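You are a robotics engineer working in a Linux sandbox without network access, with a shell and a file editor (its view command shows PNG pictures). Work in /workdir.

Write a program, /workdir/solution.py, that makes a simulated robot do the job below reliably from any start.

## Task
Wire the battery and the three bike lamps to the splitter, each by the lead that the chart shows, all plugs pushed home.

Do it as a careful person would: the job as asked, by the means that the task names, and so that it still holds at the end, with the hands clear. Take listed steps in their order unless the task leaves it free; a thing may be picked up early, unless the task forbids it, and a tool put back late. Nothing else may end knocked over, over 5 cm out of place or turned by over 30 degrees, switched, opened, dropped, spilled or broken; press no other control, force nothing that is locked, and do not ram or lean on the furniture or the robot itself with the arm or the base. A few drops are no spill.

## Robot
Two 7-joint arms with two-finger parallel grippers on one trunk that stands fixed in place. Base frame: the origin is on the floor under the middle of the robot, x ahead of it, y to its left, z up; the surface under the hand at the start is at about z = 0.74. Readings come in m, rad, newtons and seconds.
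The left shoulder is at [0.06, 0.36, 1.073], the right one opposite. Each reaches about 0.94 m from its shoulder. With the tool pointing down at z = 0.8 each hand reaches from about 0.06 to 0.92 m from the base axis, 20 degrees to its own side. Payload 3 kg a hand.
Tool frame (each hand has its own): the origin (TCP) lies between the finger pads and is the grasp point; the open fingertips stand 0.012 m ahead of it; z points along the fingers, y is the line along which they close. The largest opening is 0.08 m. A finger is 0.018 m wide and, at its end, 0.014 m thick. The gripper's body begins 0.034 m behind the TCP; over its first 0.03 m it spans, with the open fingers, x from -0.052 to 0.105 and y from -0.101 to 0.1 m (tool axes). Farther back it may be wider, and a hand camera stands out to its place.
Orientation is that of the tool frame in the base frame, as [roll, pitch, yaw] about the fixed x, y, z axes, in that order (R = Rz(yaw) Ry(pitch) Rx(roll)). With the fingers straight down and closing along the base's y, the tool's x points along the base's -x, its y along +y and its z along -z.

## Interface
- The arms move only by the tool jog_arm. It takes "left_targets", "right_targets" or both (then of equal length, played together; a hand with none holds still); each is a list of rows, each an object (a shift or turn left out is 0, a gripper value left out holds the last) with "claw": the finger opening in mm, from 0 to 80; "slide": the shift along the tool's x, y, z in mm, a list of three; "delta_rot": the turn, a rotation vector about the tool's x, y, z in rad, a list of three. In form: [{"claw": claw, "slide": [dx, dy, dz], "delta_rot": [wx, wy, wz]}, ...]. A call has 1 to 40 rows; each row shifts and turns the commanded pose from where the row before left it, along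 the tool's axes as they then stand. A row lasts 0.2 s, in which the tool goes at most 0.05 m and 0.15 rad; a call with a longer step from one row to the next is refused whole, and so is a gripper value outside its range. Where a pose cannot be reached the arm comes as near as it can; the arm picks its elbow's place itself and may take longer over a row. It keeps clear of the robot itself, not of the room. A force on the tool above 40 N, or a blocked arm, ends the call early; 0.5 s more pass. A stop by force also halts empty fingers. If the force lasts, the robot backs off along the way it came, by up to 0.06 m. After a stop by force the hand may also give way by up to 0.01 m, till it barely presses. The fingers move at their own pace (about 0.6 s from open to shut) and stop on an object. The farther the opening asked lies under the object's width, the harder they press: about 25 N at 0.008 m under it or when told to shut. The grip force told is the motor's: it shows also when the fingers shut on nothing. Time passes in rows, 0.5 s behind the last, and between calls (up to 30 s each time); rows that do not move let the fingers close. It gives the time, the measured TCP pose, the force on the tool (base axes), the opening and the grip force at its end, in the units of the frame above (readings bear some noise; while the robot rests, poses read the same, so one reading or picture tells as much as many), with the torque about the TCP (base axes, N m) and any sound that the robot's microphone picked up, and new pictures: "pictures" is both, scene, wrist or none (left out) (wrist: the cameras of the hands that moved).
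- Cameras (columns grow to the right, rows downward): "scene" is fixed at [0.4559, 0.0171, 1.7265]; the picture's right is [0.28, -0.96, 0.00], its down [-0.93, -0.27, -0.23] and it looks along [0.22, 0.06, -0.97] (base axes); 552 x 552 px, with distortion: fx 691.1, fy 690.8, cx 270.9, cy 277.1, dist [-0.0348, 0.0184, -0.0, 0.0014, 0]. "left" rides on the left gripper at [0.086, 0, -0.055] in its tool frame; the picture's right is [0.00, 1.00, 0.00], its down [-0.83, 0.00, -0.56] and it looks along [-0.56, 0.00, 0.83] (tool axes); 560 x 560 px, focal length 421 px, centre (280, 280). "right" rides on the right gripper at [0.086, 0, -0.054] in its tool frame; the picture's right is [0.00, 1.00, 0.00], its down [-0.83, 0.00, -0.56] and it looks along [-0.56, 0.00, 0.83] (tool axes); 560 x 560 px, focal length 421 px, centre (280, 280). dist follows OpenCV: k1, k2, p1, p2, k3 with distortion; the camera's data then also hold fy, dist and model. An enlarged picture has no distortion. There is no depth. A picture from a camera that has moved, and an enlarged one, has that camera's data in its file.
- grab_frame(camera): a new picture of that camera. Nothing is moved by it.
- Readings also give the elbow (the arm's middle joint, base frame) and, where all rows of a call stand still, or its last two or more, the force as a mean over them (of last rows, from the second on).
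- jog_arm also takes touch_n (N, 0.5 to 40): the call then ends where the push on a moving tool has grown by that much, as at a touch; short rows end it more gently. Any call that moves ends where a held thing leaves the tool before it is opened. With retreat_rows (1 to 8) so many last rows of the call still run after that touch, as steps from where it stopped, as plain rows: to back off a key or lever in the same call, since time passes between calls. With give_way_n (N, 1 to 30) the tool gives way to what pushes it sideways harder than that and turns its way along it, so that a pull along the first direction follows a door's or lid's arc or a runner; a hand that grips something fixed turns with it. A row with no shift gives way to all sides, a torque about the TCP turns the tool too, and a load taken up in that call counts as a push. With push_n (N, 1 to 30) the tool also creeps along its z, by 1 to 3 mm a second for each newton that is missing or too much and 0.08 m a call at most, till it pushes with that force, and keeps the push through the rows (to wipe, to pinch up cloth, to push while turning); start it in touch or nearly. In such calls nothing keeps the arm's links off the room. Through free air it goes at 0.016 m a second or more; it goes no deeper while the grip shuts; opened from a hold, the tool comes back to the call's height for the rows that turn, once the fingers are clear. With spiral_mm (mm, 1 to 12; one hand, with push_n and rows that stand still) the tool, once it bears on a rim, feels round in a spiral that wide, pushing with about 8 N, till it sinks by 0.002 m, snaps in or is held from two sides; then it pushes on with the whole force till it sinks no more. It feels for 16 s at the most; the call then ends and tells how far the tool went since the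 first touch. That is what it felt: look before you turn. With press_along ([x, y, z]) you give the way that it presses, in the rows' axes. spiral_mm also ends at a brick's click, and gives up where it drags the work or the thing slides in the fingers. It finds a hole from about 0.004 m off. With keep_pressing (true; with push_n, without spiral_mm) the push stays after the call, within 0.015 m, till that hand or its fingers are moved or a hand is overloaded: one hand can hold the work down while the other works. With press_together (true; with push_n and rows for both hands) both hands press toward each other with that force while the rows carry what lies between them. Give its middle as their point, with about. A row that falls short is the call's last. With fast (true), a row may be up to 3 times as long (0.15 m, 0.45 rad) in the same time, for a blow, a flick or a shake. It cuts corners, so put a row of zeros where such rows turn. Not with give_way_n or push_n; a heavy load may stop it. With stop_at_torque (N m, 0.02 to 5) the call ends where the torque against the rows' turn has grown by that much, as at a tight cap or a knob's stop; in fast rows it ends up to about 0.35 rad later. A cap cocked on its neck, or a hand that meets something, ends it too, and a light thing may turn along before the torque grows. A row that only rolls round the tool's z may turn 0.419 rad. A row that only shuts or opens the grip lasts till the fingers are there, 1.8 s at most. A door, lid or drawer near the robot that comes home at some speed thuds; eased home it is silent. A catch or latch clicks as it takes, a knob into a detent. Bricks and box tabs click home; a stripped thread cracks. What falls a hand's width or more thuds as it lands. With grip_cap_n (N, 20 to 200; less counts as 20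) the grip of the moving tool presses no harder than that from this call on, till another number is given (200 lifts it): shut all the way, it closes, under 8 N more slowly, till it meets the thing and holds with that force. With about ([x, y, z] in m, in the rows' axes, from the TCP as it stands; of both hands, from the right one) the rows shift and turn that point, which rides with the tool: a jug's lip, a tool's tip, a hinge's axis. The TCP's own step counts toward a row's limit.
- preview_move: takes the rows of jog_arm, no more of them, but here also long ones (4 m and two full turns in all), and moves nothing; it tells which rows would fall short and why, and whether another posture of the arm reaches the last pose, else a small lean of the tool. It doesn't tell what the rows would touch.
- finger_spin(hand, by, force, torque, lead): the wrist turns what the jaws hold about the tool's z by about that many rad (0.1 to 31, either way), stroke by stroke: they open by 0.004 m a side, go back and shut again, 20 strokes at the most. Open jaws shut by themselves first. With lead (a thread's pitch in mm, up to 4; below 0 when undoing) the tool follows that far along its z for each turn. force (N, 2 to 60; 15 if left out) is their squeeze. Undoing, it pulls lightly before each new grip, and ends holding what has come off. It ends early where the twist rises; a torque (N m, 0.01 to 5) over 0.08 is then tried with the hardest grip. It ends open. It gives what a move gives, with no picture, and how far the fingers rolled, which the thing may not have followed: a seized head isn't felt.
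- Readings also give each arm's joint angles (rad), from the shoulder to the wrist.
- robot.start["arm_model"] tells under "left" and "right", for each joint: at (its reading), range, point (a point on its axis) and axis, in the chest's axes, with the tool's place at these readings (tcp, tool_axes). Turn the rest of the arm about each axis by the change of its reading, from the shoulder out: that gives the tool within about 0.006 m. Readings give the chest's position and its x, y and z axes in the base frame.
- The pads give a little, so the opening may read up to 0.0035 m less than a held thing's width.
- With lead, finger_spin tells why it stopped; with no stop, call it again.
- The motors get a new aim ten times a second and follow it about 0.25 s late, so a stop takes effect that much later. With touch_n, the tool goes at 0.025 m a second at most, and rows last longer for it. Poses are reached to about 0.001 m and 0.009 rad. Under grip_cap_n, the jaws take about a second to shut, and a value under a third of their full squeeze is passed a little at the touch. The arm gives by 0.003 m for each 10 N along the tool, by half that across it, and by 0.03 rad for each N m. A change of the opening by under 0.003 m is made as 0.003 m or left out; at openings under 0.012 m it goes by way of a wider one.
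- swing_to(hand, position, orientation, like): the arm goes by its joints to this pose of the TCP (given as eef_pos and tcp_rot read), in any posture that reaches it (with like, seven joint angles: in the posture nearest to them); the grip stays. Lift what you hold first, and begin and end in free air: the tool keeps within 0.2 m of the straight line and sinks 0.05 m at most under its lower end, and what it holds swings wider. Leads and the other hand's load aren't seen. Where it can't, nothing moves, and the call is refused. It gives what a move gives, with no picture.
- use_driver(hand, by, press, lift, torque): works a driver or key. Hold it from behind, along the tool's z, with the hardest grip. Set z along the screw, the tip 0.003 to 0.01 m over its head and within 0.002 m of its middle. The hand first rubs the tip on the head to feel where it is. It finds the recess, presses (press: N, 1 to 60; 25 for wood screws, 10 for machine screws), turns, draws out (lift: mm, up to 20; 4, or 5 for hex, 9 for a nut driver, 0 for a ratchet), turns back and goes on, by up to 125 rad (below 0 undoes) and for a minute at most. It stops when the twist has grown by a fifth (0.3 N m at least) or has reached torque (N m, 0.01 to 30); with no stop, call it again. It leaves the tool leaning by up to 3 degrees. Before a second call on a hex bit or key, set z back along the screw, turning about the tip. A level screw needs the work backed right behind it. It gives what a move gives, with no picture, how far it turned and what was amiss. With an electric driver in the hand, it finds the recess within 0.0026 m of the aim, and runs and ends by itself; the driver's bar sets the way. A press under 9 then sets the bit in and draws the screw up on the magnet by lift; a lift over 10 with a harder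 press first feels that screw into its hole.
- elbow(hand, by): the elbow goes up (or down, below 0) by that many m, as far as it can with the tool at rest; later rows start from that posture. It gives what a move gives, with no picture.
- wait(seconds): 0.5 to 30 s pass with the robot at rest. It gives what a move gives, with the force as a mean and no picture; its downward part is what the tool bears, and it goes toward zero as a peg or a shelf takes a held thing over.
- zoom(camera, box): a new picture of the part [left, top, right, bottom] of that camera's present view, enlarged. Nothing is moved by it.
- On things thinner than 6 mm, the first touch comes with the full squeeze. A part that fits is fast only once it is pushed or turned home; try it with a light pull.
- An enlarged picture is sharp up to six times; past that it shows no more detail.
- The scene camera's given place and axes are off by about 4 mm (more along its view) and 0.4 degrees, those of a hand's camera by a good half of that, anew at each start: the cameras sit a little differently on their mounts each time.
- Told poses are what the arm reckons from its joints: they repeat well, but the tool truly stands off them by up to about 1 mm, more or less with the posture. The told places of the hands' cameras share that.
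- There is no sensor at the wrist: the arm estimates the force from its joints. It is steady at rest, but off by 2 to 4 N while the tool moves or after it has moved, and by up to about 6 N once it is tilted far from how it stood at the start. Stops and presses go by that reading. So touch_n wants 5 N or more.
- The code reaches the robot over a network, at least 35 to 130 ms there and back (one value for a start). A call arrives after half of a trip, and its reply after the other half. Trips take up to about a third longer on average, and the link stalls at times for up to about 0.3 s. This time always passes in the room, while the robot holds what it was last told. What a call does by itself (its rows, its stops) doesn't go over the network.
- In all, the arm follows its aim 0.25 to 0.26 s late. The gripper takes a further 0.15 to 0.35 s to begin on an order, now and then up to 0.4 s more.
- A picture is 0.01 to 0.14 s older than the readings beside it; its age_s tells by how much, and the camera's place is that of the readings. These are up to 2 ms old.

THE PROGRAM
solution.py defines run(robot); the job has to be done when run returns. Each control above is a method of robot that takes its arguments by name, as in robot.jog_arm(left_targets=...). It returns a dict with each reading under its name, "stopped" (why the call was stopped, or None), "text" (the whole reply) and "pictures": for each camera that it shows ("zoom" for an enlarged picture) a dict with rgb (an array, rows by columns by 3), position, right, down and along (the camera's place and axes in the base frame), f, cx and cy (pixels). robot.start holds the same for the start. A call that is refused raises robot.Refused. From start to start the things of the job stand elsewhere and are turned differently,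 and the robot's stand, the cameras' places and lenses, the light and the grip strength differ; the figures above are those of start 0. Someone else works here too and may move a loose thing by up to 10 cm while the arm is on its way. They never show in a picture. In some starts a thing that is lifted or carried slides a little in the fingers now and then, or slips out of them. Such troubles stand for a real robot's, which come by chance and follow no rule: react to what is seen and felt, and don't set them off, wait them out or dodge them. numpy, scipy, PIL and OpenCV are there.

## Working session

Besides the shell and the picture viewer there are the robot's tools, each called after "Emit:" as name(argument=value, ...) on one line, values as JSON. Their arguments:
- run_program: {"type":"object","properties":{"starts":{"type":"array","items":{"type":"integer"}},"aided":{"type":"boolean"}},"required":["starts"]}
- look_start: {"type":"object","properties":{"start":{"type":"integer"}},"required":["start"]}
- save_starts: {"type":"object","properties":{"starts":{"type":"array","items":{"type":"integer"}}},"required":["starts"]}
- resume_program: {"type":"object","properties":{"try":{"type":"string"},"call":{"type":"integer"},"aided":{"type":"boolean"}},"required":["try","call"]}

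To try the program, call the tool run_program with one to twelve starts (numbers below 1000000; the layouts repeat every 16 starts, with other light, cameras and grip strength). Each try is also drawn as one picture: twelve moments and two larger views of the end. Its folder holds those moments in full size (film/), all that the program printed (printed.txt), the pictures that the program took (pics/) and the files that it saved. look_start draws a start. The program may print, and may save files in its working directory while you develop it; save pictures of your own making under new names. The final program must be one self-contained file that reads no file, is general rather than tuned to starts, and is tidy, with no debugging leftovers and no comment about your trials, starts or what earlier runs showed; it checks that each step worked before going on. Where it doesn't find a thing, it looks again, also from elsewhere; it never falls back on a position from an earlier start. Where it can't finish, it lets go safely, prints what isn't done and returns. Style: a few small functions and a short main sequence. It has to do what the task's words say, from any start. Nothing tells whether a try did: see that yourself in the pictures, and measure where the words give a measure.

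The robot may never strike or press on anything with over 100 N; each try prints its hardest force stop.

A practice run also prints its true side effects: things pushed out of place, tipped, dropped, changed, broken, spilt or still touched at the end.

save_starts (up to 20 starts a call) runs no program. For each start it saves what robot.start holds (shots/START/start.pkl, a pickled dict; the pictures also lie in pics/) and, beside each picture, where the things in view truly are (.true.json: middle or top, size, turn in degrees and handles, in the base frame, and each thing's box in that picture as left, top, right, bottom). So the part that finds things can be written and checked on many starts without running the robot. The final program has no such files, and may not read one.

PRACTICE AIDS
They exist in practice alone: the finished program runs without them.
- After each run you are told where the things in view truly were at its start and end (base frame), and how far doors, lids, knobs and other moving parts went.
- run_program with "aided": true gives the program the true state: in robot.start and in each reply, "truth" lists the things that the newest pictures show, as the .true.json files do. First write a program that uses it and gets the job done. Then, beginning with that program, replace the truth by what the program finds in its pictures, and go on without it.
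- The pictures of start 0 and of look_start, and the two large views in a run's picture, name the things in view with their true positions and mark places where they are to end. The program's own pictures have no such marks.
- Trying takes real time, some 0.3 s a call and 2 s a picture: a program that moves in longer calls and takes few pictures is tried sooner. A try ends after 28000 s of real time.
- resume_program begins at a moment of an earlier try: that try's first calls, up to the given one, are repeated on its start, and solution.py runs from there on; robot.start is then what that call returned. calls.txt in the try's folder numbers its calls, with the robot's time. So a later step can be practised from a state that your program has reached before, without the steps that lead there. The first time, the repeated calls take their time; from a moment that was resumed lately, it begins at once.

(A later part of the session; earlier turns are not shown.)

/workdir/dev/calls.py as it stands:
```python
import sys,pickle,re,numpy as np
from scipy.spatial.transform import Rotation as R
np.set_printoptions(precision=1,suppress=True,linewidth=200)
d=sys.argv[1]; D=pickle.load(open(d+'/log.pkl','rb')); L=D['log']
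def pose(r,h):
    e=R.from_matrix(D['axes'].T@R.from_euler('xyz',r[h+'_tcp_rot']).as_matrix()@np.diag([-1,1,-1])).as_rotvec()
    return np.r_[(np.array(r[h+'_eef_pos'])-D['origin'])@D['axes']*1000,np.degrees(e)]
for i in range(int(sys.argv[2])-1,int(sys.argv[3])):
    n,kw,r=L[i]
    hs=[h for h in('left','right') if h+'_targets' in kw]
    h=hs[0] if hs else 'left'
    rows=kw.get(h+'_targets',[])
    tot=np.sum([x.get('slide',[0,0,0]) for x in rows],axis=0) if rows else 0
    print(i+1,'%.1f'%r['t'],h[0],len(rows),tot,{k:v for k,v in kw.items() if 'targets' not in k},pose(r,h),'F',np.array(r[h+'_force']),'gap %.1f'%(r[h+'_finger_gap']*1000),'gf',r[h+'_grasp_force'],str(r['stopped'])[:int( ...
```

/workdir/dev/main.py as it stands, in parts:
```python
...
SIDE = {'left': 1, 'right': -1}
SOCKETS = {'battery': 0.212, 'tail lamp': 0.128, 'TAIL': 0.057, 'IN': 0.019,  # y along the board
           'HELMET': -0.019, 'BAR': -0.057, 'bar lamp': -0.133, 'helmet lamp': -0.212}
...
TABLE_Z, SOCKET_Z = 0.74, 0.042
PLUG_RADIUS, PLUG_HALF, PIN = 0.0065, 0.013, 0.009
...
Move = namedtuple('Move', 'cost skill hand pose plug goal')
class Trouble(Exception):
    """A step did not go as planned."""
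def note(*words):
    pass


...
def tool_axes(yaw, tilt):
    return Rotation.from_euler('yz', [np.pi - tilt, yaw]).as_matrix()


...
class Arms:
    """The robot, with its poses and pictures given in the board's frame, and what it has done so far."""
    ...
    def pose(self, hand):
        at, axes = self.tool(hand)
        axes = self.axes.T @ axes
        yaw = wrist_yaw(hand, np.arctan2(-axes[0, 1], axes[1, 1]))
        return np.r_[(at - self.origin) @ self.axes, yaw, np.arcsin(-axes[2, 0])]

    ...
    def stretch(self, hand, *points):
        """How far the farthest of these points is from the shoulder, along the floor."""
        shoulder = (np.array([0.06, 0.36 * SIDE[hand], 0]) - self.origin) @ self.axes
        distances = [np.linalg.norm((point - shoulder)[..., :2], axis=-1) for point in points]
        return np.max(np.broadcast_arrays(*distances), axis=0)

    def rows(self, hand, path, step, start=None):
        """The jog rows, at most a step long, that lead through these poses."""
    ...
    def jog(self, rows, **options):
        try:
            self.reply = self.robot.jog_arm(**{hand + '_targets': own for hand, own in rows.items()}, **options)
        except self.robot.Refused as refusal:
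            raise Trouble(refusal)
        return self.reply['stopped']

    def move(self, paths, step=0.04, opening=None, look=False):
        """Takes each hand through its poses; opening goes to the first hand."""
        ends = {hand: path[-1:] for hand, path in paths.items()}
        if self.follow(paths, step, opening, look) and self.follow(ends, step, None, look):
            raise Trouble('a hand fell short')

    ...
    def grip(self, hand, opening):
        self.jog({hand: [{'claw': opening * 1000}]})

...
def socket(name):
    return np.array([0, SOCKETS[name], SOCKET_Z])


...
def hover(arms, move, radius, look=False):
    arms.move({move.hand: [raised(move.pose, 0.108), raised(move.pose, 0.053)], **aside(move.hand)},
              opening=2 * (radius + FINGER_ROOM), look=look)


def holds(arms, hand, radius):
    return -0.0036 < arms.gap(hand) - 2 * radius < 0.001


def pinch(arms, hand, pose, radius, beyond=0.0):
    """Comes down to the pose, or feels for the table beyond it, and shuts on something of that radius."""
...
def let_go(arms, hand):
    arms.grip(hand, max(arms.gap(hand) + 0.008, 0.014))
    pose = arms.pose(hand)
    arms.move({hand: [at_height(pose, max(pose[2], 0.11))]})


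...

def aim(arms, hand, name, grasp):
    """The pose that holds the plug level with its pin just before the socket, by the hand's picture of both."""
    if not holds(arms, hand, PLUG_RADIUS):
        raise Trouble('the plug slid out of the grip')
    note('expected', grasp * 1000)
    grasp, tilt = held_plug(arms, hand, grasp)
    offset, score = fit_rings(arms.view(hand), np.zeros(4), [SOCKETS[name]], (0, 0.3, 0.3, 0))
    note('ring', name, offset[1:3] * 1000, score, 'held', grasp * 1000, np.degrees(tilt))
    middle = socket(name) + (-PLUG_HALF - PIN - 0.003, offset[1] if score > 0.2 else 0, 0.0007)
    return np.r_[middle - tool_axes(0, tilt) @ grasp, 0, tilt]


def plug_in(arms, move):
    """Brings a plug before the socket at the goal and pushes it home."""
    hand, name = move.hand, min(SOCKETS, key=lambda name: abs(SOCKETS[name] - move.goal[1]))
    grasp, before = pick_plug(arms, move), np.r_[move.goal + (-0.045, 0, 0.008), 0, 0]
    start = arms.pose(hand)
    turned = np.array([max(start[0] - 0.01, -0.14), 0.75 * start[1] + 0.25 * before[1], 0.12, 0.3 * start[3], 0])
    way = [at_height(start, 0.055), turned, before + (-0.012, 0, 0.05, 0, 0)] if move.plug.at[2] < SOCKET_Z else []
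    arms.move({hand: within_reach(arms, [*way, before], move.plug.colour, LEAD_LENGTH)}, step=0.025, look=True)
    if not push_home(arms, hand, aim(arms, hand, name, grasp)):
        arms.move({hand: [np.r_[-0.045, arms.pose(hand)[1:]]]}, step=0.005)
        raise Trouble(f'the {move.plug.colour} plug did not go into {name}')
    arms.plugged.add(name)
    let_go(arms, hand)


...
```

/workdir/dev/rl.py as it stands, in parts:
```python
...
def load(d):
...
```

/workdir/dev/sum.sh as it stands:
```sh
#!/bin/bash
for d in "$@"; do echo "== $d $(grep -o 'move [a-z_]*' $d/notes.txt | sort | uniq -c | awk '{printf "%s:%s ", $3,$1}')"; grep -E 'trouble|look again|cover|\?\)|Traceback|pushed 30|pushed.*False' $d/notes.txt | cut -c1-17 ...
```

```bash
cd /workdir; cp dev/final_v1.py solution.py; cut -c1-900 runs/019_start57/notes.txt
```

```text
[530s #3] above 0.0005
[532s #4] gap 0.0119
[533s #5] truth [{'name': 'blue lead', 'centre': [0.526, -0.061, 0.769], 'corners': [[0.481, 0.006, 0.756], [0.559, -0.151, 0.781], [0.578, -0.153, 0.782], [0.489, 0.005, 0.766]], 'top_z': 0.783}, {'name': 'blue plug', 'centre': [0.599, -0.077, 0.782], 'size': [0.013, 0.013, 0.046], 'yaw': -91.0, 'tilt': 90, 'foot_top_z': [0.773, 0.791]}, {'name': 'blue plug', 'centre': [0.599, -0.153, 0.782], 'size': [0.013, 0.013, 0.046], 'yaw': -90.0, 'tilt': 90, 'foot_top_z': [0.774, 0.79]}, {'name': 'red lead', 'centre': [0.508, 0.086, 0.763], 'corners': [[0.514, 0.181, 0.768], [0.494, -0.001, 0.766], [0.578, -0.001, 0.782], [0.577, 0.193, 0.784]], 'top_z': 0.784}, {'name': 'red plug', 'centre': [0.597, 0.192, 0.783], 
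[552s #19] pull battery 0.0mm:0.0N 0.0mm:0.1N 0.0mm:3.5N 0.0mm:5.0N 0.0mm:4.9N 0.0mm:7.5N 0.0mm:7.6N -0.1mm:7.5N -0.7mm:9.0N -0.7mm:8.9N -1.8mm:9.0N -1.8mm:8.9N -2.4mm:9.3N -2.4mm:9.3N
[560s #24] above -0.0003
[562s #25] gap 0.0116
[582s #40] pull tail lamp 0.0mm:0.2N 0.1mm:3.3N 0.1mm:3.2N 0.1mm:3.4N 0.1mm:5.9N 0.1mm:7.5N 0.1mm:7.6N -0.2mm:9.0N -0.2mm:9.1N -0.9mm:9.2N -1.2mm:9.5N -1.3mm:9.2N -1.5mm:9.2N -1.7mm:9.3N
[591s #45] above -0.0007
[593s #46] gap 0.0119
[613s #61] pull helmet lamp 0.0mm:0.0N 0.0mm:0.0N 0.0mm:2.9N 0.0mm:2.8N 0.0mm:2.7N -0.4mm:6.3N -0.4mm:6.4N -0.8mm:6.5N -0.8mm:6.6N -1.4mm:6.6N -2.0mm:6.7N -2.4mm:6.6N -3.2mm:7.2N -3.2mm:7.2N
```

```bash
cd /workdir; cat > dev/seat.py <<'E'

def _where(arms, hand, label, y):
    arms.jog({hand: [{}] * 2}, pictures='wrist')
    near = [t for t in arms.reply.get('truth') or [] if 'plug' in t['name'] and abs(t['centre'][1] - y) < 0.01 and t['centre'][2] > 0.77]
    note(label, arms.pose(hand) * 1000, 'F', np.array(arms.reply[hand + '_force']), [(t['centre'], t['yaw'], t['tilt']) for t in near])
def _run(robot):
    arms = Arms(robot); arms.origin = np.array(ORIGIN)
    hand = [h for h in SIDE if arms.pose(h)[2] < 0.1][0]
    ready = arms.pose(hand); y = ready[1] + ORIGIN[1]
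    note('ready', ready * 1000)
    along = tool_axes(*ready[3:])[0].tolist()
    arms.jog({hand: [{}] * 3}, push_n=24, spiral_mm=6, press_along=along)
    note(arms.reply['stopped'], arms.pose(hand) * 1000)
    _where(arms, hand, 'pushed', y)
    for k in range(2):
        arms.grip(hand, 0.02)
        _where(arms, hand, 'open', y)
        arms.move({hand: [np.r_[-0.016, arms.pose(hand)[1:3], 0, 0]]})
        arms.grip(hand, 0)
        _where(arms, hand, 'regrip', y)
        arms.jog({hand: [{}] * 3}, push_n=24, spiral_mm=1, press_along=[-1, 0, 0])
        note(arms.reply['stopped'], arms.pose(hand) * 1000)
        _where(arms, hand, 'pushed again', y)
    let_go(arms, hand)
    _where(arms, hand, 'end', y)
E
(cat dev/main.py dev/dbg.py dev/seat.py; echo "ORIGIN=[0.6125,-0.02,0.7403]") > solution.py
```

```text
(no output)
```

Emit:
resume_program(try="017_start57", call=167, aided=true)

```text
start 57: the program ran to its end; ended at 476 s after 20 calls; force stops 0; side effects: none; picture: runs/020_start57/film.png
truly, at the start (base frame, m): blue lead middle [0.584, -0.057, 0.743]; blue plug middle [0.566, 0.143, 0.747], turned 17.0 degrees; blue plug middle [0.581, -0.258, 0.746], turned -178.0 degrees; red lead middle [0.575, 0.049, 0.744]; red plug middle [0.583, 0.25, 0.746], turned 0.0 degrees; red plug middle [0.548, -0.15, 0.746], turned 166.0 degrees; white lead middle [0.495, -0.089, 0.743]; white plug middle [0.527, 0.11, 0.746], turned -15.0 degrees; white plug middle [0.478, -0.29, 0.746], turned 175.0 degrees; yellow lead middle [0.488, 0.03, 0.743]; yellow plug middle [0.52, 0.229, 0.747], turned -9.0 degrees; yellow plug middle [0.457, -0.17, 0.747], turned 171.0 degrees; pedal platform middle [0.627, 0.41, 0.81], turned -90.0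 degrees; spindle nut middle [0.544, 0.44, 0.763], turned -90.0 degrees; wiring chart middle [0.801, -0.035, 0.873], turned -86.0 degrees; orange t-shirt middle [0.527, -0.628, 0.742], its own corners (two of the hem, then the upper outer ends) [[0.759, -0.794, 0.742], [0.759, -0.461, 0.742], [0.412, -0.375, 0.743], [0.412, -0.88, 0.743]], the middle of its top edge [0.324, -0.628, 0.742], 100% lying open
truly, at the end (base frame, m): blue lead middle [0.526, -0.061, 0.771]; blue plug middle [0.599, -0.077, 0.782], turned -91.0 degrees; blue plug middle [0.599, -0.153, 0.782], turned -90.0 degrees; red lead middle [0.506, 0.085, 0.761]; red plug middle [0.594, 0.192, 0.781], turned -89.0 degrees; red plug middle [0.599, -0.001, 0.782], turned -90.0 degrees; white lead middle [0.426, -0.044, 0.743]; white plug middle [0.42, 0.157, 0.747], turned 2.0 degrees; white plug middle [0.424, -0.246, 0.747], turned 178.0 degrees; yellow lead middle [0.389, 0.001, 0.743]; yellow plug middle [0.386, 0.202, 0.747], turned 0.0 degrees; yellow plug middle [0.388, -0.201, 0.747], turned 178.0 degrees; wiring chart middle [0.801, -0.035, 0.873], turned -86.0 degrees; orange t-shirt middle [0.527, -0.628, 0.742], its own corners (two of the hem, then the upper outer ends) [[0.759, -0.794, 0.742], [0.759, -0.461, 0.742], [0.412, -0.375, 0.743], [0.412, -0.88, 0.743]], the middle of its top edge [0.324, -0.628, 0.742], 100% lying open
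```

```bash
cd /workdir; cp dev/final_v1.py solution.py; cut -c1-420 runs/020_start57/notes.txt
```

```text
[0s #0] ready [-26.2 212.2  49.5  -3.2 122. ]
[424s #1] stopped in row 3 (left hand): it sank and bears again, or is held from two sides; the commanded pose is now the measured one [-13.7 212.1  48.2 -12.6  89. ]
[425s #2] pushed [-13.7 212.1  48.2 -12.6  89. ] F [-1.9  1.7  0.3] [([0.595, 0.192, 0.784], -91.0, 84)]
[427s #4] open [-13.7 212.1  48.2 -12.6  89. ] F [-1.8  1.8  0.4] [([0.594, 0.192, 0.781], -90.0, 93)]
[430s #7] regrip [-16.1 212.1  47.7   1.6  -4. ] F [-1.3 -1.7 -0.1] [([0.594, 0.192, 0.781], -90.0, 94)]
[447s #8] None [-15.4 212.1  47.7  -3.6  -2. ]
[448s #9] pushed again [-15.4 212.1  47.7  -1.6  -2. ] F [-6.  -1.2  4.8] [([0.595, 0.192, 0.781], -90.0, 94)]
[451s #11] open [-15.5 212.1  47.6  -1.6  -2. ] F [0.2 0.9 0.7] [([0.594, 0.192, 0.781], -90.0, 93)]
[454s #14] regrip [-14.3 212.1  46.9  -3.6   0. ] F [-1.1 -2.4  0.7] [([0.594, 0.192, 0.781], -90.0, 93)]
[471s #15] None [-13.5 211.8  47.1  -3.8  -7. ]
[472s #16] pushed again [-13.5 211.8  47.1  -3.8  -7. ] F [-7.1 -7.   0.8] [([0.595, 0.192, 0.781], -90.0, 93)]
[476s #20] end [-13.8 211.8 110.7  -3.6  -0. ] F [0.9 1.  1.5] [([0.594, 0.192, 0.781], -89.0, 93)]
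```

```bash
cd /workdir; python - <<'E'
import pickle,re
def show(d,maxn):
    L=pickle.load(open(d+'/log.pkl','rb'))['log']; n=0
    for i,(name,kw,r) in enumerate(L):
        if 'push_n' in kw:
            t=r['text']; t=re.sub(r'(?m)^(left_|right_|chest|t:|truth).*\n?','',t)
            print(d,i+1,repr(t[:700]),'| keys',[k for k in r if not k.startswith(('left','right'))] if n==0 else ''); n+=1
            if n>=maxn: break
show('runs/020_start57',2); show('runs/014_start54',5)
E
```

```text
runs/020_start57 1 "left joints allow a turn about the tool's z of: [4.712, -2.443]\nthe left tool went since the first touch: [0.0037, 0.0001, 0.0002]\nstopped in row 3 (left hand): it sank and bears again, or is held from two sides; the commanded pose is now the measured one" | keys ['stopped', 'text', 't', 'the left tool went since the first touch', 'chest position', 'chest axes', 'stopped in row 3 (left hand)', 'truth', 'pictures']
runs/020_start57 8 "left joints allow a turn about the tool's z of: [4.538, -2.443]\nthe left tool went since the first touch: [0.0007, 0.0001, -0.0001]\n" | keys 
runs/014_start54 90 "left joints allow a turn about the tool's z of: [4.887, -1.745]\nthe left tool went since the first touch: [0.0072, 0.0001, 0.0002]\nheard: snap\nstopped in row 3 (left hand): it sank and bears again, or is held from two sides; the commanded pose is now the measured one" | keys ['stopped', 'text', 't', 'the left tool went since the first touch', 'chest position', 'chest axes', 'heard', 'stopped in row 3 (left hand)', 'pictures']
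runs/014_start54 101 "right joints allow a turn about the tool's z of: [2.269, -4.712]\nthe right tool went since the first touch: [0.0039, 0.0001, 0.0006]\n" | keys 
runs/014_start54 102 "right joints allow a turn about the tool's z of: [2.269, -4.712]\nthe right tool went since the first touch: [0.0046, 0.0001, 0.0011]\nheard: snap\nstopped in row 3 (right hand): it sank and bears again, or is held from two sides; the commanded pose is now the measured one" | keys 
runs/014_start54 112 "right joints allow a turn about the tool's z of: [1.92, -4.712]\nthe right tool went since the first touch: [0.0032, 0.0, 0.003]\nstopped in row 3 (right hand): it sank and bears again, or is held from two sides; the commanded pose is now the measured one" | keys 
runs/014_start54 113 "right joints allow a turn about the tool's z of: [1.92, -4.712]\nthe right tool went since the first touch: [0.0005, 0.0003, -0.0001]\nstopped in row 3 (right hand): it sank and bears again, or is held from two sides; the commanded pose is now the measured one" | keys 
```

```bash
cd /workdir; cat > dev/seat.py <<'E'

def _where(arms, hand, label, y):
    arms.jog({hand: [{}] * 2}, pictures='wrist')
    near = [t for t in arms.reply.get('truth') or [] if 'plug' in t['name'] and abs(t['centre'][1] - y) < 0.01 and t['centre'][2] > 0.77]
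    note(label, arms.pose(hand) * 1000, 'F', np.array(arms.reply[hand + '_force']), [(t['centre'], t['yaw'], t['tilt']) for t in near])
def _press(arms, hand, y):
    p0 = arms.pose(hand)
    stop = arms.jog({hand: arms.rows(hand, [p0 + (0.014, 0, 0, 0, 0)], 0.0007)}, touch_n=24)
    note('press', (arms.pose(hand) - p0) * 1000, str(stop)[26:110], arms.reply.get('heard'), np.array(arms.reply[hand + '_force']))
    _where(arms, hand, 'pressed', y)
def _run(robot):
    arms = Arms(robot); arms.origin = np.array(ORIGIN)
    low = [h for h in SIDE if arms.pose(h)[2] < 0.1]
    if low:
        hand = low[0]; ready = arms.pose(hand); y = ready[1] + ORIGIN[1]
        arms.jog({hand: [{}] * 3}, push_n=24, spiral_mm=6, press_along=tool_axes(*ready[3:])[0].tolist())
        note(arms.reply['stopped'], arms.reply.get('heard'), arms.pose(hand) * 1000)
        _where(arms, hand, 'pushed', y)
        for k in range(3):
            arms.grip(hand, 0.018); arms.grip(hand, 0)
            _where(arms, hand, 'regrip', y); _press(arms, hand, y)
        let_go(arms, hand); _where(arms, hand, 'end', y)
        return
    for name in NAMES:
        hand = min(SIDE, key=lambda hand: arms.stretch(hand, socket(name))); y = SOCKETS[name] + ORIGIN[1]
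        pose = np.r_[socket(name) + (-0.015, 0, 0.007), 0, 0]
        hover(arms, Move(0, None, hand, pose, None, None), PLUG_RADIUS); pinch(arms, hand, pose, PLUG_RADIUS)
        _where(arms, hand, 'grip ' + name, y); _press(arms, hand, y)
        arms.grip(hand, 0.018); arms.grip(hand, 0); _press(arms, hand, y)
        let_go(arms, hand); _where(arms, hand, 'end', y)
E
(cat dev/main.py dev/dbg.py dev/seat.py; echo "ORIGIN=[0.6125,-0.02,0.7403]; NAMES=['battery','tail lamp','helmet lamp']") > solution.py
```

```text
(no output)
```

Emit:
resume_program(try="017_start57", call=167, aided=true)

```text
start 57: the program ran to its end; ended at 450 s after 20 calls; force stops 0; side effects: none; picture: runs/021_start57/film.png
truly, at the start (base frame, m): blue lead middle [0.584, -0.057, 0.743]; blue plug middle [0.566, 0.143, 0.747], turned 17.0 degrees; blue plug middle [0.581, -0.258, 0.746], turned -178.0 degrees; red lead middle [0.575, 0.049, 0.744]; red plug middle [0.583, 0.25, 0.746], turned 0.0 degrees; red plug middle [0.548, -0.15, 0.746], turned 166.0 degrees; white lead middle [0.495, -0.089, 0.743]; white plug middle [0.527, 0.11, 0.746], turned -15.0 degrees; white plug middle [0.478, -0.29, 0.746], turned 175.0 degrees; yellow lead middle [0.488, 0.03, 0.743]; yellow plug middle [0.52, 0.229, 0.747], turned -9.0 degrees; yellow plug middle [0.457, -0.17, 0.747], turned 171.0 degrees; pedal platform middle [0.627, 0.41, 0.81], turned -90.0 degrees; spindle nut middle [0.544, 0.44, 0.763], turned -90.0 degrees; wiring chart middle [0.801, -0.035, 0.873], turned -86.0 degrees; orange t-shirt middle [0.527, -0.628, 0.742], its own corners (two of the hem, then the upper outer ends) [[0.759, -0.794, 0.742], [0.759, -0.461, 0.742], [0.412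, -0.375, 0.743], [0.412, -0.88, 0.743]], the middle of its top edge [0.324, -0.628, 0.742], 100% lying open
truly, at the end (base frame, m): blue lead middle [0.526, -0.061, 0.771]; blue plug middle [0.599, -0.077, 0.782], turned -91.0 degrees; blue plug middle [0.599, -0.153, 0.782], turned -90.0 degrees; red lead middle [0.507, 0.085, 0.761]; red plug middle [0.596, 0.192, 0.781], turned -90.0 degrees; red plug middle [0.599, -0.001, 0.782], turned -90.0 degrees; white lead middle [0.426, -0.044, 0.743]; white plug middle [0.42, 0.157, 0.747], turned 2.0 degrees; white plug middle [0.424, -0.246, 0.747], turned 178.0 degrees; yellow lead middle [0.389, 0.001, 0.743]; yellow plug middle [0.386, 0.202, 0.747], turned 0.0 degrees; yellow plug middle [0.388, -0.201, 0.747], turned 178.0 degrees; pedal platform middle [0.627, 0.41, 0.81], turned -90.0 degrees; wiring chart middle [0.801, -0.035, 0.873], turned -86.0 degrees; orange t-shirt middle [0.527, -0.628, 0.742], its own corners (two of the hem, then the upper outer ends) [[0.759, -0.794, 0.742], [0.759, -0.461, 0.742], [0.412, -0.375, 0.743], [0.412, -0.88, 0.743]], the middle of its top edge [0.324, -0.628, 0.742], 100% lying open; leaflet middle [0.835, 0.58, 0.873], turned -90.0 degrees
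```

Emit:
resume_program(try="017_start57", call=211, aided=true)

```text
start 57: the program ran to its end; ended at 593 s after 42 calls; force stops 0; side effects: none; picture: runs/022_start57/film.png
truly, at the start (base frame, m): blue lead middle [0.584, -0.057, 0.743]; blue plug middle [0.566, 0.143, 0.747], turned 17.0 degrees; blue plug middle [0.581, -0.258, 0.746], turned -178.0 degrees; red lead middle [0.575, 0.049, 0.744]; red plug middle [0.583, 0.25, 0.746], turned 0.0 degrees; red plug middle [0.548, -0.15, 0.746], turned 166.0 degrees; white lead middle [0.495, -0.089, 0.743]; white plug middle [0.527, 0.11, 0.746], turned -15.0 degrees; white plug middle [0.478, -0.29, 0.746], turned 175.0 degrees; yellow lead middle [0.488, 0.03, 0.743]; yellow plug middle [0.52, 0.229, 0.747], turned -9.0 degrees; yellow plug middle [0.457, -0.17, 0.747], turned 171.0 degrees; pedal platform middle [0.627, 0.41, 0.81], turned -90.0 degrees; spindle nut middle [0.544, 0.44, 0.763], turned -90.0 degrees; wiring chart middle [0.801, -0.035, 0.873], turned -86.0 degrees; orange t-shirt middle [0.527, -0.628, 0.742], its own corners (two of the hem, then the upper outer ends) [[0.759, -0.794, 0.742], [0.759, -0.461, 0.742], [0.412, -0.375, 0.743], [0.412, -0.88, 0.743]], the middle of its top edge [0.324, -0.628, 0.742], 100% lying open
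truly, at the end (base frame, m): blue lead middle [0.526, -0.061, 0.769]; blue plug middle [0.599, -0.077, 0.782], turned -91.0 degrees; blue plug middle [0.599, -0.153, 0.782], turned -90.0 degrees; red lead middle [0.508, 0.085, 0.762]; red plug middle [0.599, 0.192, 0.782], turned -90.0 degrees; red plug middle [0.599, -0.001, 0.782], turned -90.0 degrees; white lead middle [0.502, -0.134, 0.765]; white plug middle [0.599, -0.039, 0.782], turned -90.0 degrees; white plug middle [0.599, -0.232, 0.782], turned -90.0 degrees; yellow lead middle [0.495, 0.065, 0.762]; yellow plug middle [0.599, 0.108, 0.782], turned -90.0 degrees; yellow plug middle [0.599, 0.037, 0.782], turned -90.0 degrees; wiring chart middle [0.801, -0.035, 0.873], turned -86.0 degrees; spindle nut middle [0.544, 0.44, 0.763], turned -90.0 degrees; pedal platform middle [0.627, 0.41, 0.81], turned -90.0 degrees; orange t-shirt middle [0.527, -0.628, 0.742], its own corners (two of the hem, then the upper outer ends) [[0.759, -0.794, 0.742], [0.759, -0.461, 0.742], [0.412, -0.375, 0.743], [0.412, -0.88, 0.743]], the middle of its top edge [0.324, -0.628, 0.742], 100% lying open
```

```bash
cd /workdir; cp dev/final_v1.py solution.py; cut -c1-260 runs/021_start57/notes.txt; echo; grep -v "above\|gap" runs/022_start57/notes.txt | cut -c1-260
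```

```text
[424s #1] stopped in row 3 (left hand): it sank and bears again, or is held from two sides; the commanded pose is now the measured one None [-13.7 212.1  48.2 -12.6  89. ]
[425s #2] pushed [-13.7 212.1  48.2 -12.6  89. ] F [-1.9  1.7  0.3] [([0.595, 0.192, 0.784], -91.0, 84)]
[428s #5] regrip [-13.8 212.2  48.2 -12.6  89. ] F [-2.4  2.2  0.5] [([0.594, 0.193, 0.781], -91.0, 94)]
[432s #6] press [ 2.6 -0.2 -0.1 -0.  -9. ] nd): the force on the tool changed by as much as was asked; the commanded pose now l None [-2.4  0.9  1.4]
[432s #7] pressed [-11.2 212.   48.1 -12.6  80. ] F [-1.6  1.   0.7] [([0.596, 0.192, 0.781], -90.0, 94)]
[436s #10] regrip [-11.4 212.   48.  -12.1  87. ] F [-1.9  1.1  0.6] [([0.596, 0.193, 0.781], -90.0, 93)]
[439s #11] press [ 0.2 -0.1  0.2  5.2 -8. ] nd): the force on the tool changed by as much as was asked; the commanded pose now l None [-2.2  1.5  1.1]
[440s #12] pressed [-11.3 212.   48.1 -12.1  87. ] F [-4.3  1.3  2.1] [([0.596, 0.193, 0.781], -90.0, 93)]
[443s #15] regrip [-11.3 212.   48.1 -11.1  84. ] F [-4.5  1.4  1.7] [([0.596, 0.193, 0.781], -90.0, 93)]
[446s #16] press [ 0.1 -0.1  0.   3.6 -2. ] nd): the force on the tool changed by as much as was asked; the commanded pose now l None [-5.1  0.8  1.6]
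[447s #17] pressed [-11.2 211.9  48.1  -7.5  82. ] F [-5.2  0.4  1.9] [([0.596, 0.192, 0.781], -90.0, 93)]
[450s #20] end [-10.8 212.5 109.4 -11.1  89. ] F [ 0.9 -0.7  1.2] [([0.596, 0.192, 0.781], -90.0, 93)]

[532s #5] grip battery [-15.5 211.6  49.5   5.6   2. ] F [-1.6  1.7  0.7] [([0.597, 0.192, 0.783], -89.0, 88)]
[536s #6] press [  1.8   0.2  -1.2  -4.  -11. ] nd): the force on the tool changed by as much as was asked; the commanded pose now l None [-1.1  1.5  0.8]
[537s #7] pressed [-13.7 211.8  48.3   1.6  -3. ] F [-3.4  0.7  0.6] [([0.599, 0.192, 0.782], -90.0, 90)]
[543s #10] press [ 0.2 -0.2  0.   1.  -5. ] nd): the force on the tool changed by as much as was asked; the commanded pose now l None [-1.1  2.3  0.4]
[544s #11] pressed [-12.9 211.7  49.2   0.4  -5. ] F [-3.4  1.4  1. ] [([0.599, 0.192, 0.782], -90.0, 90)]
[547s #14] end [-11.8 212.5 109.9  -0.6  -2. ] F [0.7 0.7 0.3] [([0.599, 0.192, 0.782], -90.0, 91)]
[555s #19] grip tail lamp [-15.5 127.8  48.5  -1.6  -2. ] F [-1.5 -0.1  0.9] [([0.599, 0.108, 0.782], -90.0, 90)]
[558s #20] press [ 0.4  0.2 -0.1 -2.  -9. ] nd): the force on the tool changed by as much as was asked; the commanded pose now l None [-1.3 -0.3  0.5]
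[559s #21] pressed [-15.1 128.   48.2  -3.6  -3. ] F [-0.9 -0.3  0.7] [([0.599, 0.108, 0.782], -90.0, 91)]
[564s #24] press [ 0.1 -0.1  0.1  0.  -3. ] nd): the force on the tool changed by as much as was asked; the commanded pose now l None [-2.2 -0.4  0.2]
[565s #25] pressed [-14.9 128.   48.5  -3.6  -5. ] F [-1.7 -0.4  0.3] [([0.599, 0.108, 0.782], -90.0, 91)]
[569s #28] end [-15.2 128.2 110.   -3.6  -5. ] F [-0.3  0.1 -1.2] [([0.599, 0.108, 0.782], -90.0, 90)]
[579s #33] grip helmet lamp [ -14.9 -212.2   48.4    1.6    2. ] F [-1.  -0.9  0.1] [([0.599, -0.232, 0.782], -90.0, 90)]
[583s #34] press [ 0.5  0.1 -0.4  0.  -7. ] and): the force on the tool changed by as much as was asked; the commanded pose now  None [-1.2 -1.5 -0.9]
[584s #35] pressed [ -14.4 -212.1   48.     1.6   -5. ] F [-1.4 -1.6 -0.9] [([0.599, -0.232, 0.782], -90.0, 91)]
[589s #38] press [  0.3   0.2   0.3   2.2 -14. ] and): the force on the tool changed by as much as was asked; the commanded pose now  None [-1.9 -2.1 -0.1]
[590s #39] pressed [ -14.4 -212.    48.2    1.6   -5. ] F [-3.3 -3.2 -0.1] [([0.599, -0.232, 0.782], -90.0, 90)]
[593s #42] end [ -14.5 -211.9  109.8    1.6   -0. ] F [-0.8 -2.7 -1.7] [([0.599, -0.232, 0.782], -90.0, 90)]
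```

```bash
cd /workdir; python - <<'E'
s=open('dev/main.py').read()
s=s.replace('''def aim(arms, hand, name, grasp):''','''def press_tight(arms, hand):
    """Presses a plug that has snapped in from fresh, level grips, which free it of any cant, until it gives no more."""
    for _ in range(3):
        arms.grip(hand, 0.018)
        arms.move({hand: [(-PLUG_HALF - 0.003, arms.pose(hand)[1], SOCKET_Z + 0.007, 0, 0)]})
        arms.grip(hand, 0)
        start = arms.pose(hand)
        if not holds(arms, hand, PLUG_RADIUS):
            break
        arms.jog({hand: arms.rows(hand, [start + (0.012, 0, 0, 0, 0)], 0.0007)}, touch_n=24)
        note('tight', (arms.pose(hand) - start) * 1000, str(arms.reply['stopped'])[28:70])
        if arms.pose(hand)[0] < start[0] + 0.0008:
            return
    raise Trouble('the plug does not sit tight')


def aim(arms, hand, name, grasp):''')
s=s.replace('''    arms.plugged.add(name)
''','''    press_tight(arms, hand)
    arms.plugged.add(name)
''')
open('dev/main.py','w').write(s)
E
cat dev/main.py dev/dbg.py > solution.py; cat dev/stops.py
```

```text
import sys,pickle,re,numpy as np
for d in sys.argv[1:]:
    D=pickle.load(open(d+'/log.pkl','rb')); L=D['log']; last=0
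    for i,(n,kw,r) in enumerate(L):
        m=re.search(r'stops so far: (\d+)',r.get('text',''))
        if m and int(m.group(1))>last:
            last=int(m.group(1)); h='left' if 'left_targets' in kw else 'right'
            print(d[5:],i+1,[k for k in kw if 'targets' not in k],((np.array(r[h+'_eef_pos'])-D['origin'])*1000).round(1),str(r['stopped'])[:170])
```

Emit:
run_program(starts=[57,60,62,31346], aided=true)

```text
start 57: the program ran to its end; ended at 734 s after 314 calls; force stops 0; side effects: none; picture: runs/023_start57/film.png
truly, at the start (base frame, m): blue lead middle [0.584, -0.057, 0.743]; blue plug middle [0.566, 0.143, 0.747], turned 17.0 degrees; blue plug middle [0.581, -0.258, 0.746], turned -178.0 degrees; red lead middle [0.575, 0.049, 0.744]; red plug middle [0.583, 0.25, 0.746], turned 0.0 degrees; red plug middle [0.548, -0.15, 0.746], turned 166.0 degrees; white lead middle [0.495, -0.089, 0.743]; white plug middle [0.527, 0.11, 0.746], turned -15.0 degrees; white plug middle [0.478, -0.29, 0.746], turned 175.0 degrees; yellow lead middle [0.488, 0.03, 0.743]; yellow plug middle [0.52, 0.229, 0.747], turned -9.0 degrees; yellow plug middle [0.457, -0.17, 0.747], turned 171.0 degrees; pedal platform middle [0.627, 0.41, 0.81], turned -90.0 degrees; spindle nut middle [0.544, 0.44, 0.763], turned -90.0 degrees; wiring chart middle [0.801, -0.035, 0.873], turned -86.0 degrees; orange t-shirt middle [0.527, -0.628, 0.742], its own corners (two of the hem, then the upper outer ends) [[0.759, -0.794, 0.742], [0.759, -0.461, 0.742], [0.412, -0.375, 0.743], [0.412, -0.88, 0.743]], the middle of its top edge [0.324, -0.628, 0.742], 100% lying open
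truly, at the end (base frame, m): blue lead middle [0.526, -0.06, 0.769]; blue plug middle [0.599, -0.077, 0.782], turned -91.0 degrees; blue plug middle [0.599, -0.153, 0.782], turned -89.0 degrees; red lead middle [0.509, 0.08, 0.765]; red plug middle [0.599, 0.192, 0.782], turned 90.0 degrees; red plug middle [0.599, -0.001, 0.782], turned 90.0 degrees; white lead middle [0.502, -0.133, 0.766]; white plug middle [0.599, -0.039, 0.782], turned -90.0 degrees; white plug middle [0.599, -0.232, 0.782], turned -90.0 degrees; yellow lead middle [0.495, 0.066, 0.762]; yellow plug middle [0.599, 0.108, 0.782], turned -90.0 degrees; yellow plug middle [0.599, 0.037, 0.782], turned -90.0 degrees; pedal platform middle [0.627, 0.41, 0.81], turned -90.0 degrees; spindle nut middle [0.544, 0.44, 0.763], turned -90.0 degrees; wiring chart middle [0.801, -0.035, 0.873], turned -86.0 degrees
All eight plugs are home.

start 60: the program ran to its end; ended at 464 s after 196 calls; force stops 0; side effects: none; picture: runs/023_start60/film.png
truly, at the start (base frame, m): blue lead middle [0.63, -0.103, 0.743]; blue plug middle [0.615, 0.098, 0.746], turned 4.0 degrees; blue plug middle [0.645, -0.305, 0.746], turned -176.0 degrees; red lead middle [0.595, 0.029, 0.743]; red plug middle [0.589, 0.23, 0.746], turned 2.0 degrees; red plug middle [0.603, -0.173, 0.746], turned -178.0 degrees; white lead middle [0.562, -0.084, 0.743]; white plug middle [0.56, 0.117, 0.746], turned 1.0 degrees; white plug middle [0.565, -0.286, 0.746], turned -179.0 degrees; yellow lead middle [0.481, -0.052, 0.743]; yellow plug middle [0.51, 0.148, 0.746], turned -9.0 degrees; yellow plug middle [0.451, -0.251, 0.746], turned 171.0 degrees; pedal platform middle [0.677, 0.36, 0.81],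 turned -90.0 degrees; spindle nut middle [0.594, 0.39, 0.763], turned -90.0 degrees; wiring chart middle [0.863, 0.04, 0.873], turned -87.0 degrees
truly, at the end (base frame, m): blue lead middle [0.544, -0.159, 0.762]; blue plug middle [0.649, -0.127, 0.782], turned -90.0 degrees; blue plug middle [0.649, -0.203, 0.782], turned -90.0 degrees; red lead middle [0.553, 0.046, 0.76]; red plug middle [0.649, 0.142, 0.782], turned -90.0 degrees; red plug middle [0.649, -0.051, 0.782], turned -90.0 degrees; white lead middle [0.552, -0.185, 0.766]; white plug middle [0.649, -0.089, 0.782], turned -90.0 degrees; white plug middle [0.649, -0.282, 0.782], turned -90.0 degrees; yellow lead middle [0.545, 0.015, 0.762]; yellow plug middle [0.649, 0.058, 0.782], turned -90.0 degrees; yellow plug middle [0.649, -0.013, 0.782], turned -90.0 degrees; pedal platform middle [0.677, 0.36, 0.81], turned -90.0 degrees; wiring chart middle [0.863, 0.04, 0.873], turned -87.0 degrees; spindle nut middle [0.594, 0.39, 0.763], turned -90.0 degrees
All eight plugs are home.

start 62: the program ran to its end; ended at 500 s after 216 calls; force stops 0; side effects: none; picture: runs/023_start62/film.png
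truly, at the start (base frame, m): blue lead middle [0.588, -0.06, 0.743]; blue plug middle [0.58, 0.142, 0.746], turned 2.0 degrees; blue plug middle [0.595, -0.262, 0.746], turned -178.0 degrees; red lead middle [0.547, 0.058, 0.743]; red plug middle [0.552, 0.26, 0.746], turned -1.0 degrees; red plug middle [0.544, -0.144, 0.746], turned 179.0 degrees; white lead middle [0.468, -0.07, 0.744]; white plug middle [0.499, 0.13, 0.746], turned -4.0 degrees; white plug middle [0.45, -0.269, 0.746], turned -179.0 degrees; yellow lead middle [0.489, -0.083, 0.743]; yellow plug middle [0.441, 0.112, 0.746], turned 9.0 degrees; yellow plug middle [0.525, -0.281, 0.746], turned -175.0 degrees; pedal platform middle [0.627, 0.41, 0.81], turned -90.0 degrees; spindle nut middle [0.544, 0.44, 0.763], turned -90.0 degrees; wiring chart middle [0.808, -0.046, 0.873], turned -97.0 degrees; orange t-shirt middle [0.527, -0.628, 0.742], its own corners (two of the hem, then the upper outer ends) [[0.759, -0.794, 0.742], [0.759, -0.461, 0.742], [0.412, -0.375, 0.743], [0.412, -0.88, 0.743]], the middle of its top edge [0.324, -0.628, 0.742], 100% lying open
truly, at the end (base frame, m): blue lead middle [0.494, -0.106, 0.762]; blue plug middle [0.599, -0.077, 0.782], turned -90.0 degrees; blue plug middle [0.599, -0.153, 0.782], turned -89.0 degrees; red lead middle [0.503, 0.094, 0.76]; red plug middle [0.599, 0.192, 0.782], turned -91.0 degrees; red plug middle [0.599, -0.001, 0.782], turned -90.0 degrees; white lead middle [0.502, -0.135, 0.767]; white plug middle [0.599, -0.039, 0.782], turned -90.0 degrees; white plug middle [0.599, -0.232, 0.782], turned -90.0 degrees; yellow lead middle [0.495, 0.064, 0.761]; yellow plug middle [0.599, 0.108, 0.782], turned -90.0 degrees; yellow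 plug middle [0.599, 0.037, 0.782], turned -90.0 degrees; pedal platform middle [0.627, 0.41, 0.81], turned -90.0 degrees; spindle nut middle [0.544, 0.44, 0.763], turned -90.0 degrees; wiring chart middle [0.808, -0.046, 0.873], turned -97.0 degrees
All eight plugs are home.

start 31346: the program ran to its end; ended at 511 s after 212 calls; force stops 0; side effects: none; picture: runs/023_start31346/film.png
truly, at the start (base frame, m): blue lead middle [0.577, -0.024, 0.744]; blue plug middle [0.57, 0.178, 0.747], turned 1.0 degrees; blue plug middle [0.58, -0.226, 0.746], turned -179.0 degrees; red lead middle [0.563, 0.044, 0.743]; red plug middle [0.595, 0.243, 0.746], turned -8.0 degrees; red plug middle [0.534, -0.156, 0.746], turned 171.0 degrees; white lead middle [0.482, -0.076, 0.744]; white plug middle [0.442, 0.12, 0.746], turned 7.0 degrees; white plug middle [0.518, -0.274, 0.746], turned -170.0 degrees; yellow lead middle [0.496, 0.033, 0.743]; yellow plug middle [0.507, 0.235, 0.746], turned -5.0 degrees; yellow plug middle [0.473, -0.167, 0.746], turned 172.0 degrees; pedal platform middle [0.627, 0.41, 0.81], turned -90.0 degrees; spindle nut middle [0.544, 0.44, 0.763], turned -90.0 degrees; wiring chart middle [0.831, 0.003, 0.873], turned -91.0 degrees
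truly, at the end (base frame, m): blue lead middle [0.494, -0.107, 0.763]; blue plug middle [0.599, -0.077, 0.782], turned -90.0 degrees; blue plug middle [0.599, -0.153, 0.782], turned -90.0 degrees; red lead middle [0.504, 0.096, 0.761]; red plug middle [0.599, 0.192, 0.782], turned -90.0 degrees; red plug middle [0.599, -0.001, 0.782], turned -90.0 degrees; white lead middle [0.502, -0.135, 0.767]; white plug middle [0.599, -0.039, 0.782], turned -90.0 degrees; white plug middle [0.599, -0.232, 0.782], turned -90.0 degrees; yellow lead middle [0.495, 0.064, 0.763]; yellow plug middle [0.599, 0.108, 0.782], turned -90.0 degrees; yellow plug middle [0.599, 0.037, 0.782], turned -89.0 degrees; pedal platform middle [0.627, 0.41, 0.81], turned -90.0 degrees; spindle nut middle [0.544, 0.44, 0.763], turned -90.0 degrees; wiring chart middle [0.831, 0.003, 0.873], turned -91.0 degrees
All eight plugs are home.
```

```bash
cd /workdir; cp dev/final_v1.py solution.py; dev/sum.sh runs/023*; for d in runs/023*; do grep tight $d/notes.txt | sed 's/.*tight \[ *//; s/ .*//' | tr '\n' ' '; echo; done; python dev/stops.py runs/023* | cut -c1-250 | head -20
```

```text
== runs/023_start31346 carry_cable:2 carry_plug:6 plug_in:8 rake:4 
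== runs/023_start57 carry_cable:6 carry_plug:11 plug_in:9 rake:4 
[248s #104] look again
[269s #114] look again
[271s #115] look again
[271s #115] map 13 r(-155,-164,-100) r(-136,232,106) y(-223,-178,-91) y(-226,224,90) b(-51,-220,-76) b(-128,188,?) w(-187,-226,-96) w(-191,179,93)
[688s #293] pushed 24 [  8.5  -0.5   0.7  16.4 -30.8] False it sank and bears again, or is held from
[693s #294] pushed 30 [  8.9  -0.6   1.7  15.6 -66.8] False it sank and bears again, or is held from
[695s #295] trouble the yellow plug did not go into tail lamp
== runs/023_start60 carry_cable:1 carry_plug:4 plug_in:8 rake:7 
== runs/023_start62 carry_cable:2 carry_plug:5 plug_in:8 rake:4 
0. -0. 0.2 0.1 0.6 0.1 0. 0.2 
0.5 0.4 0.4 0.5 0.4 0.5 0.2 0.4 
0.2 0.4 0.2 0.2 0.3 0.2 0.2 0.1 
0.3 0.5 0.4 1.6 0.2 4.1 0.3 0.7 0.4 4.6 0.6 
```

```bash
cd /workdir; grep "pushed\|tight\|ring" runs/023_start62/notes.txt | cut -c1-130 | sed -n 10,30p; n=$(grep "tight \[ 4.1" runs/023_start62/notes.txt | sed 's/.*#\([0-9]*\).*/\1/'); python dev/calls.py runs/023_start62 $((n-5)) $((n+5)) | cut -c1-200
```

```text
[339s #137] ring battery [ 0.8 -1.1] 0.5901 held [-2.2 -0.   9.2] 0.6405
[344s #139] pushed 24 [ 14.    0.   -1.3  -5.7 -32.2] True it sank and bears again, or is held from
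[350s #143] tight [ 1.6 -0.1 -0.6 -4.  -9. ] ): the force on the tool changed by as muc
[357s #147] tight [  0.2  -0.    0.2   0.1 -12. ] ): the force on the tool changed by as muc
[377s #155] ring TAIL [ 0.7 -0.8] 0.6466 held [-1.7  0.   8.2] -0.2775
[382s #157] pushed 24 [ 13.5  -0.   -1.   -0.6 -41.2] True it sank and bears again, or is held from
[389s #161] tight [  4.1  -0.1  -1.2  -2.1 -14. ] 
[397s #166] tight [ 0.3 -0.  -0.2 -2.  -7. ] ): the force on the tool changed by as muc
[416s #174] ring tail lamp [ 0.9 -0.7] 0.5224 held [-1.7  0.   6.7] -0.1209
[420s #176] pushed 24 [ 13.3  -0.2  -1.2  -1.7 -27.9] True it sank and bears again, or is held from
[427s #180] tight [ 0.7  0.1 -0.3  1.  -8. ] ): the force on the tool changed by as muc
[446s #188] ring HELMET [ 0.3 -0.3] 0.6458 held [-0.2  0.   7.6] -1.6395
[452s #190] pushed 24 [ 12.2  -0.    0.4  -3.6 -41.4] True  it sank and bears again, or is held fro
[458s #194] tight [  0.4  -0.   -0.1   0.  -11. ] d): the force on the tool changed by as mu
[476s #202] ring helmet lamp [-0.1  0.1] 0.4843 held [-2.1 -0.   7.6] 0.1527
[481s #204] pushed 24 [ 12.9   0.4  -0.2   4.6 -25.7] True  it sank and bears again, or is held fro
[488s #208] tight [  4.6  -0.   -1.5  -1.8 -11. ] 
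[495s #213] tight [ 0.6  0.2 -0.2  2.  -9. ] d): the force on the tool changed by as mu
-5 490.9 r 1 [ 5.7 -0.2 -0.7] {'pictures': 'none'} [ -13.2 -211.8   51.2    0.2   -0.2   -0.1] F [ 0.7 -0.3 -1.2] gap 17.7 gf 0.0 None 
-4 492.0 r 1 [0 0 0] {} [ -13.2 -211.8   51.1    0.2   -0.1   -0.1] F [ 0.8 -0.3 -1.2] gap 11.5 gf 29.7 None 
-3 495.3 r 18 [-12.   0.   0.] {'touch_n': 24} [ -12.6 -211.6   50.9   -0.3    0.4   -0. ] F [-0.9 -1.1 -0.1] gap 11.5 gf 30.3 stopped in row 13 (right hand): the force on the tool change 
-2 496.8 r 1 [0 0 0] {} [ -12.8 -211.7   51.9    0.1    0.1   -0. ] F [-1.2 -0.7 -0.3] gap 19.5 gf 0.0 None 
-1 497.7 r 2 [  0.1   0.  -58.1] {'pictures': 'none'} [ -13.1 -212.   109.8    0.1   -0.    -0. ] F [-1.1 -0.4 -1. ] gap 19.5 gf 0.1 None 
0 500.2 l 9 [ -96.2 -318.7    3.8] {'pictures': 'wrist'} [-125.2  180.   285.2    0.2   14.7    0.1] F [-0.2 -2.4  3.7] gap 19.8 gf 0.1 None 
1 2.6 l 5 [165.6 -91.9  48.2] {'pictures': 'wrist'} [-162.4  220.   310.9   -0.1   -0.     0.1] F [ 0.8 -0.1  3.3] gap 80.0 gf 0.1 None 
2 6.3 l 5 [-14.3 -71.8 153. ] {'pictures': 'wrist'} [-131.5  148.3  159.     0.4  -14.8    1.2] F [ 2.1 -0.2  1.8] gap 80.0 gf 0.0 None 
3 8.3 l 4 [ -14.7   31.7 -124. ] {'pictures': 'wrist'} [-124.7  180.2  285.3   -0.3   14.5   -0.1] F [1.7 0.  1.3] gap 80.0 gf 0.0 None 
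4 13.2 l 14 [ 96.4 319.7  -1.4] {'pictures': 'wrist'} [-220.   500.1  300.4    0.2    0.3   -0.1] F [-0.3 -1.2  3.9] gap 80.0 gf 0.0 None 
5 14.2 r 2 [-0.4 -1.3 37.5] {'pictures': 'none'} [-163.6 -248.    28.3   -0.2   -0.2  -89.7] F [ 0.6 -0.9  0.9] gap 21.5 gf 0.0 None 
```

```bash
cd /workdir; python dev/calls.py runs/023_start62 156 166 | cut -c1-200;python dev/calls.py runs/023_start62 203 209 | cut -c1-200; python - <<'E'
import pickle,re
L=pickle.load(open('runs/023_start62/log.pkl','rb'))['log']
for i in (161,208,166):
    t=re.sub(r'(?m)^(left_|chest|t:|truth|right_(j|el)).*\n?','',L[i-1][2]['text']); print(i,repr(t[:600]))
E
```

```text
156 377.9 l 2 [-18.9   0.5  -1.1] {'pictures': 'none'} [-25.9  57.3  51.3  -0.1   0.5   0.3] F [ 1.7 -1.   2.8] gap 11.8 gf 30.3 None 
157 381.9 l 3 [0 0 0] {'push_n': 24, 'spiral_mm': 6, 'press_along': [-0.9999882751541858, 0.0, -0.004842473970662519]} [-13.1  57.7  49.9   0.1   2.6  -0. ] F [ 0.  -2.3  1.4] gap 11.8 gf 29.9 stopped
158 383.1 l 1 [0 0 0] {} [-13.1  57.7  49.9   0.1   2.6  -0. ] F [ 0.3 -2.1  1.7] gap 17.7 gf 0.1 None 
159 383.8 l 1 [ 2.8 -0.   1. ] {'pictures': 'none'} [-15.   58.2  48.8   0.    0.3   0.1] F [ 1.9 -2.5  2. ] gap 17.7 gf 0.1 None 
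160 385.0 l 1 [0 0 0] {} [-15.4  57.8  48.9   0.    0.3   0.1] F [-0.2 -2.1  3.5] gap 12.0 gf 29.9 None 
161 389.1 l 18 [-12.   -0.   -0.1] {'touch_n': 24} [-11.3  57.7  47.7   0.4   1.1  -0. ] F [-22.    2.3   7.7] gap 12.0 gf 30.0 None 
162 391.0 l 1 [0 0 0] {} [-11.4  57.7  47.7   0.4   1.1  -0. ] F [ 1.1 -2.7  2.3] gap 18.0 gf 0.0 None 
163 391.8 l 1 [ 4.6  0.  -1.2] {'pictures': 'none'} [-9.6 57.5 48.3 -0.6 -1.  -0. ] F [-4.9 -2.1  0.9] gap 18.0 gf 0.2 None 
164 392.6 l 1 [ 6.3  0.2 -0.8] {'pictures': 'none'} [-13.7  57.5  50.5   0.2  -0.1   0.1] F [ 2.2 -1.8  3.3] gap 18.0 gf 0.1 None 
165 393.7 l 1 [0 0 0] {} [-13.6  57.5  50.5   0.2  -0.1   0.1] F [ 2.3 -1.9  3.4] gap 11.5 gf 29.7 None 
166 397.1 l 18 [-12.  -0.   0.] {'touch_n': 24} [-13.3  57.5  50.3   0.3   0.3  -0. ] F [ 1.4 -2.   3.8] gap 11.5 gf 30.2 stopped in row 14 (left hand): the force on the tool changed 
203 476.6 r 2 [-18.1  -1.4  -1.2] {'pictures': 'none'} [ -27.6 -213.    50.4   -0.2    0.2    0.4] F [-1.1  0.   1.8] gap 11.5 gf 29.6 None 
204 480.6 r 3 [0 0 0] {'push_n': 24, 'spiral_mm': 6, 'press_along': [-0.9999964497484304, 0.0, 0.00266467456458034]} [ -14.2 -211.7   50.1   -0.4    1.3    0.3] F [-2.5 -0.5  0. ] gap 11.8 gf 30.3 sto
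205 481.6 r 1 [0 0 0] {} [ -14.1 -211.7   50.2   -0.4    1.3    0.3] F [-2.4 -0.2  0.9] gap 17.7 gf 0.0 None 
206 482.3 r 1 [1.9 0.  1.2] {'pictures': 'none'} [ -15.7 -212.1   49.2    0.1    0.3    0.3] F [-1.  -0.3  0.9] gap 17.7 gf 0.0 None 
207 483.3 r 1 [0 0 0] {} [ -16.1 -211.8   48.1    0.1    0.3    0.3] F [-1.4 -0.7  0.7] gap 11.8 gf 30.1 None 
208 487.5 r 18 [-12.   -0.1  -0.1] {'touch_n': 24} [ -11.5 -211.8   46.6   -0.6    0.9    0.2] F [-23.1  -1.6   2.9] gap 11.5 gf 29.8 None 
209 489.4 r 1 [0 0 0] {} [ -11.5 -211.8   46.5   -0.6    1.     0.2] F [-0.6  0.   0.3] gap 17.7 gf 0.0 None 
161 "right_eef_pos: [0.3941, -0.5196, 1.0406]\nright_tcp_rot: [3.141, -0.003, -3.137]\nright_force: [-1.2, -0.8, -0.5]\nright_ft_torque: [-0.18, -0.14, 0.01]\nright_finger_gap: 0.02\nright_grasp_force: 0.0\nleft joints allow a turn about the tool's z of: [4.712, -2.094]\n"
208 "right_eef_pos: [0.6018, -0.2315, 0.7868]\nright_tcp_rot: [-3.132, -0.016, -3.136]\nright_force: [-23.1, -1.6, 2.9]\nright_ft_torque: [-0.06, -0.21, 0.13]\nright_finger_gap: 0.0115\nright_grasp_force: 29.8\nright joints allow a turn about the tool's z of: [2.443, -4.538]\n"
166 "right_eef_pos: [0.3946, -0.5198, 1.0404]\nright_tcp_rot: [3.141, -0.003, -3.137]\nright_force: [-0.1, 0.2, -0.3]\nright_ft_torque: [-0.01, 0.04, 0.09]\nright_finger_gap: 0.02\nright_grasp_force: 0.0\nleft joints allow a turn about the tool's z of: [4.887, -2.094]\nstopped in row 14 (left hand): the force on the tool changed by as much as was asked; the commanded pose now lies on the row's line, as far along as the tool got"
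```

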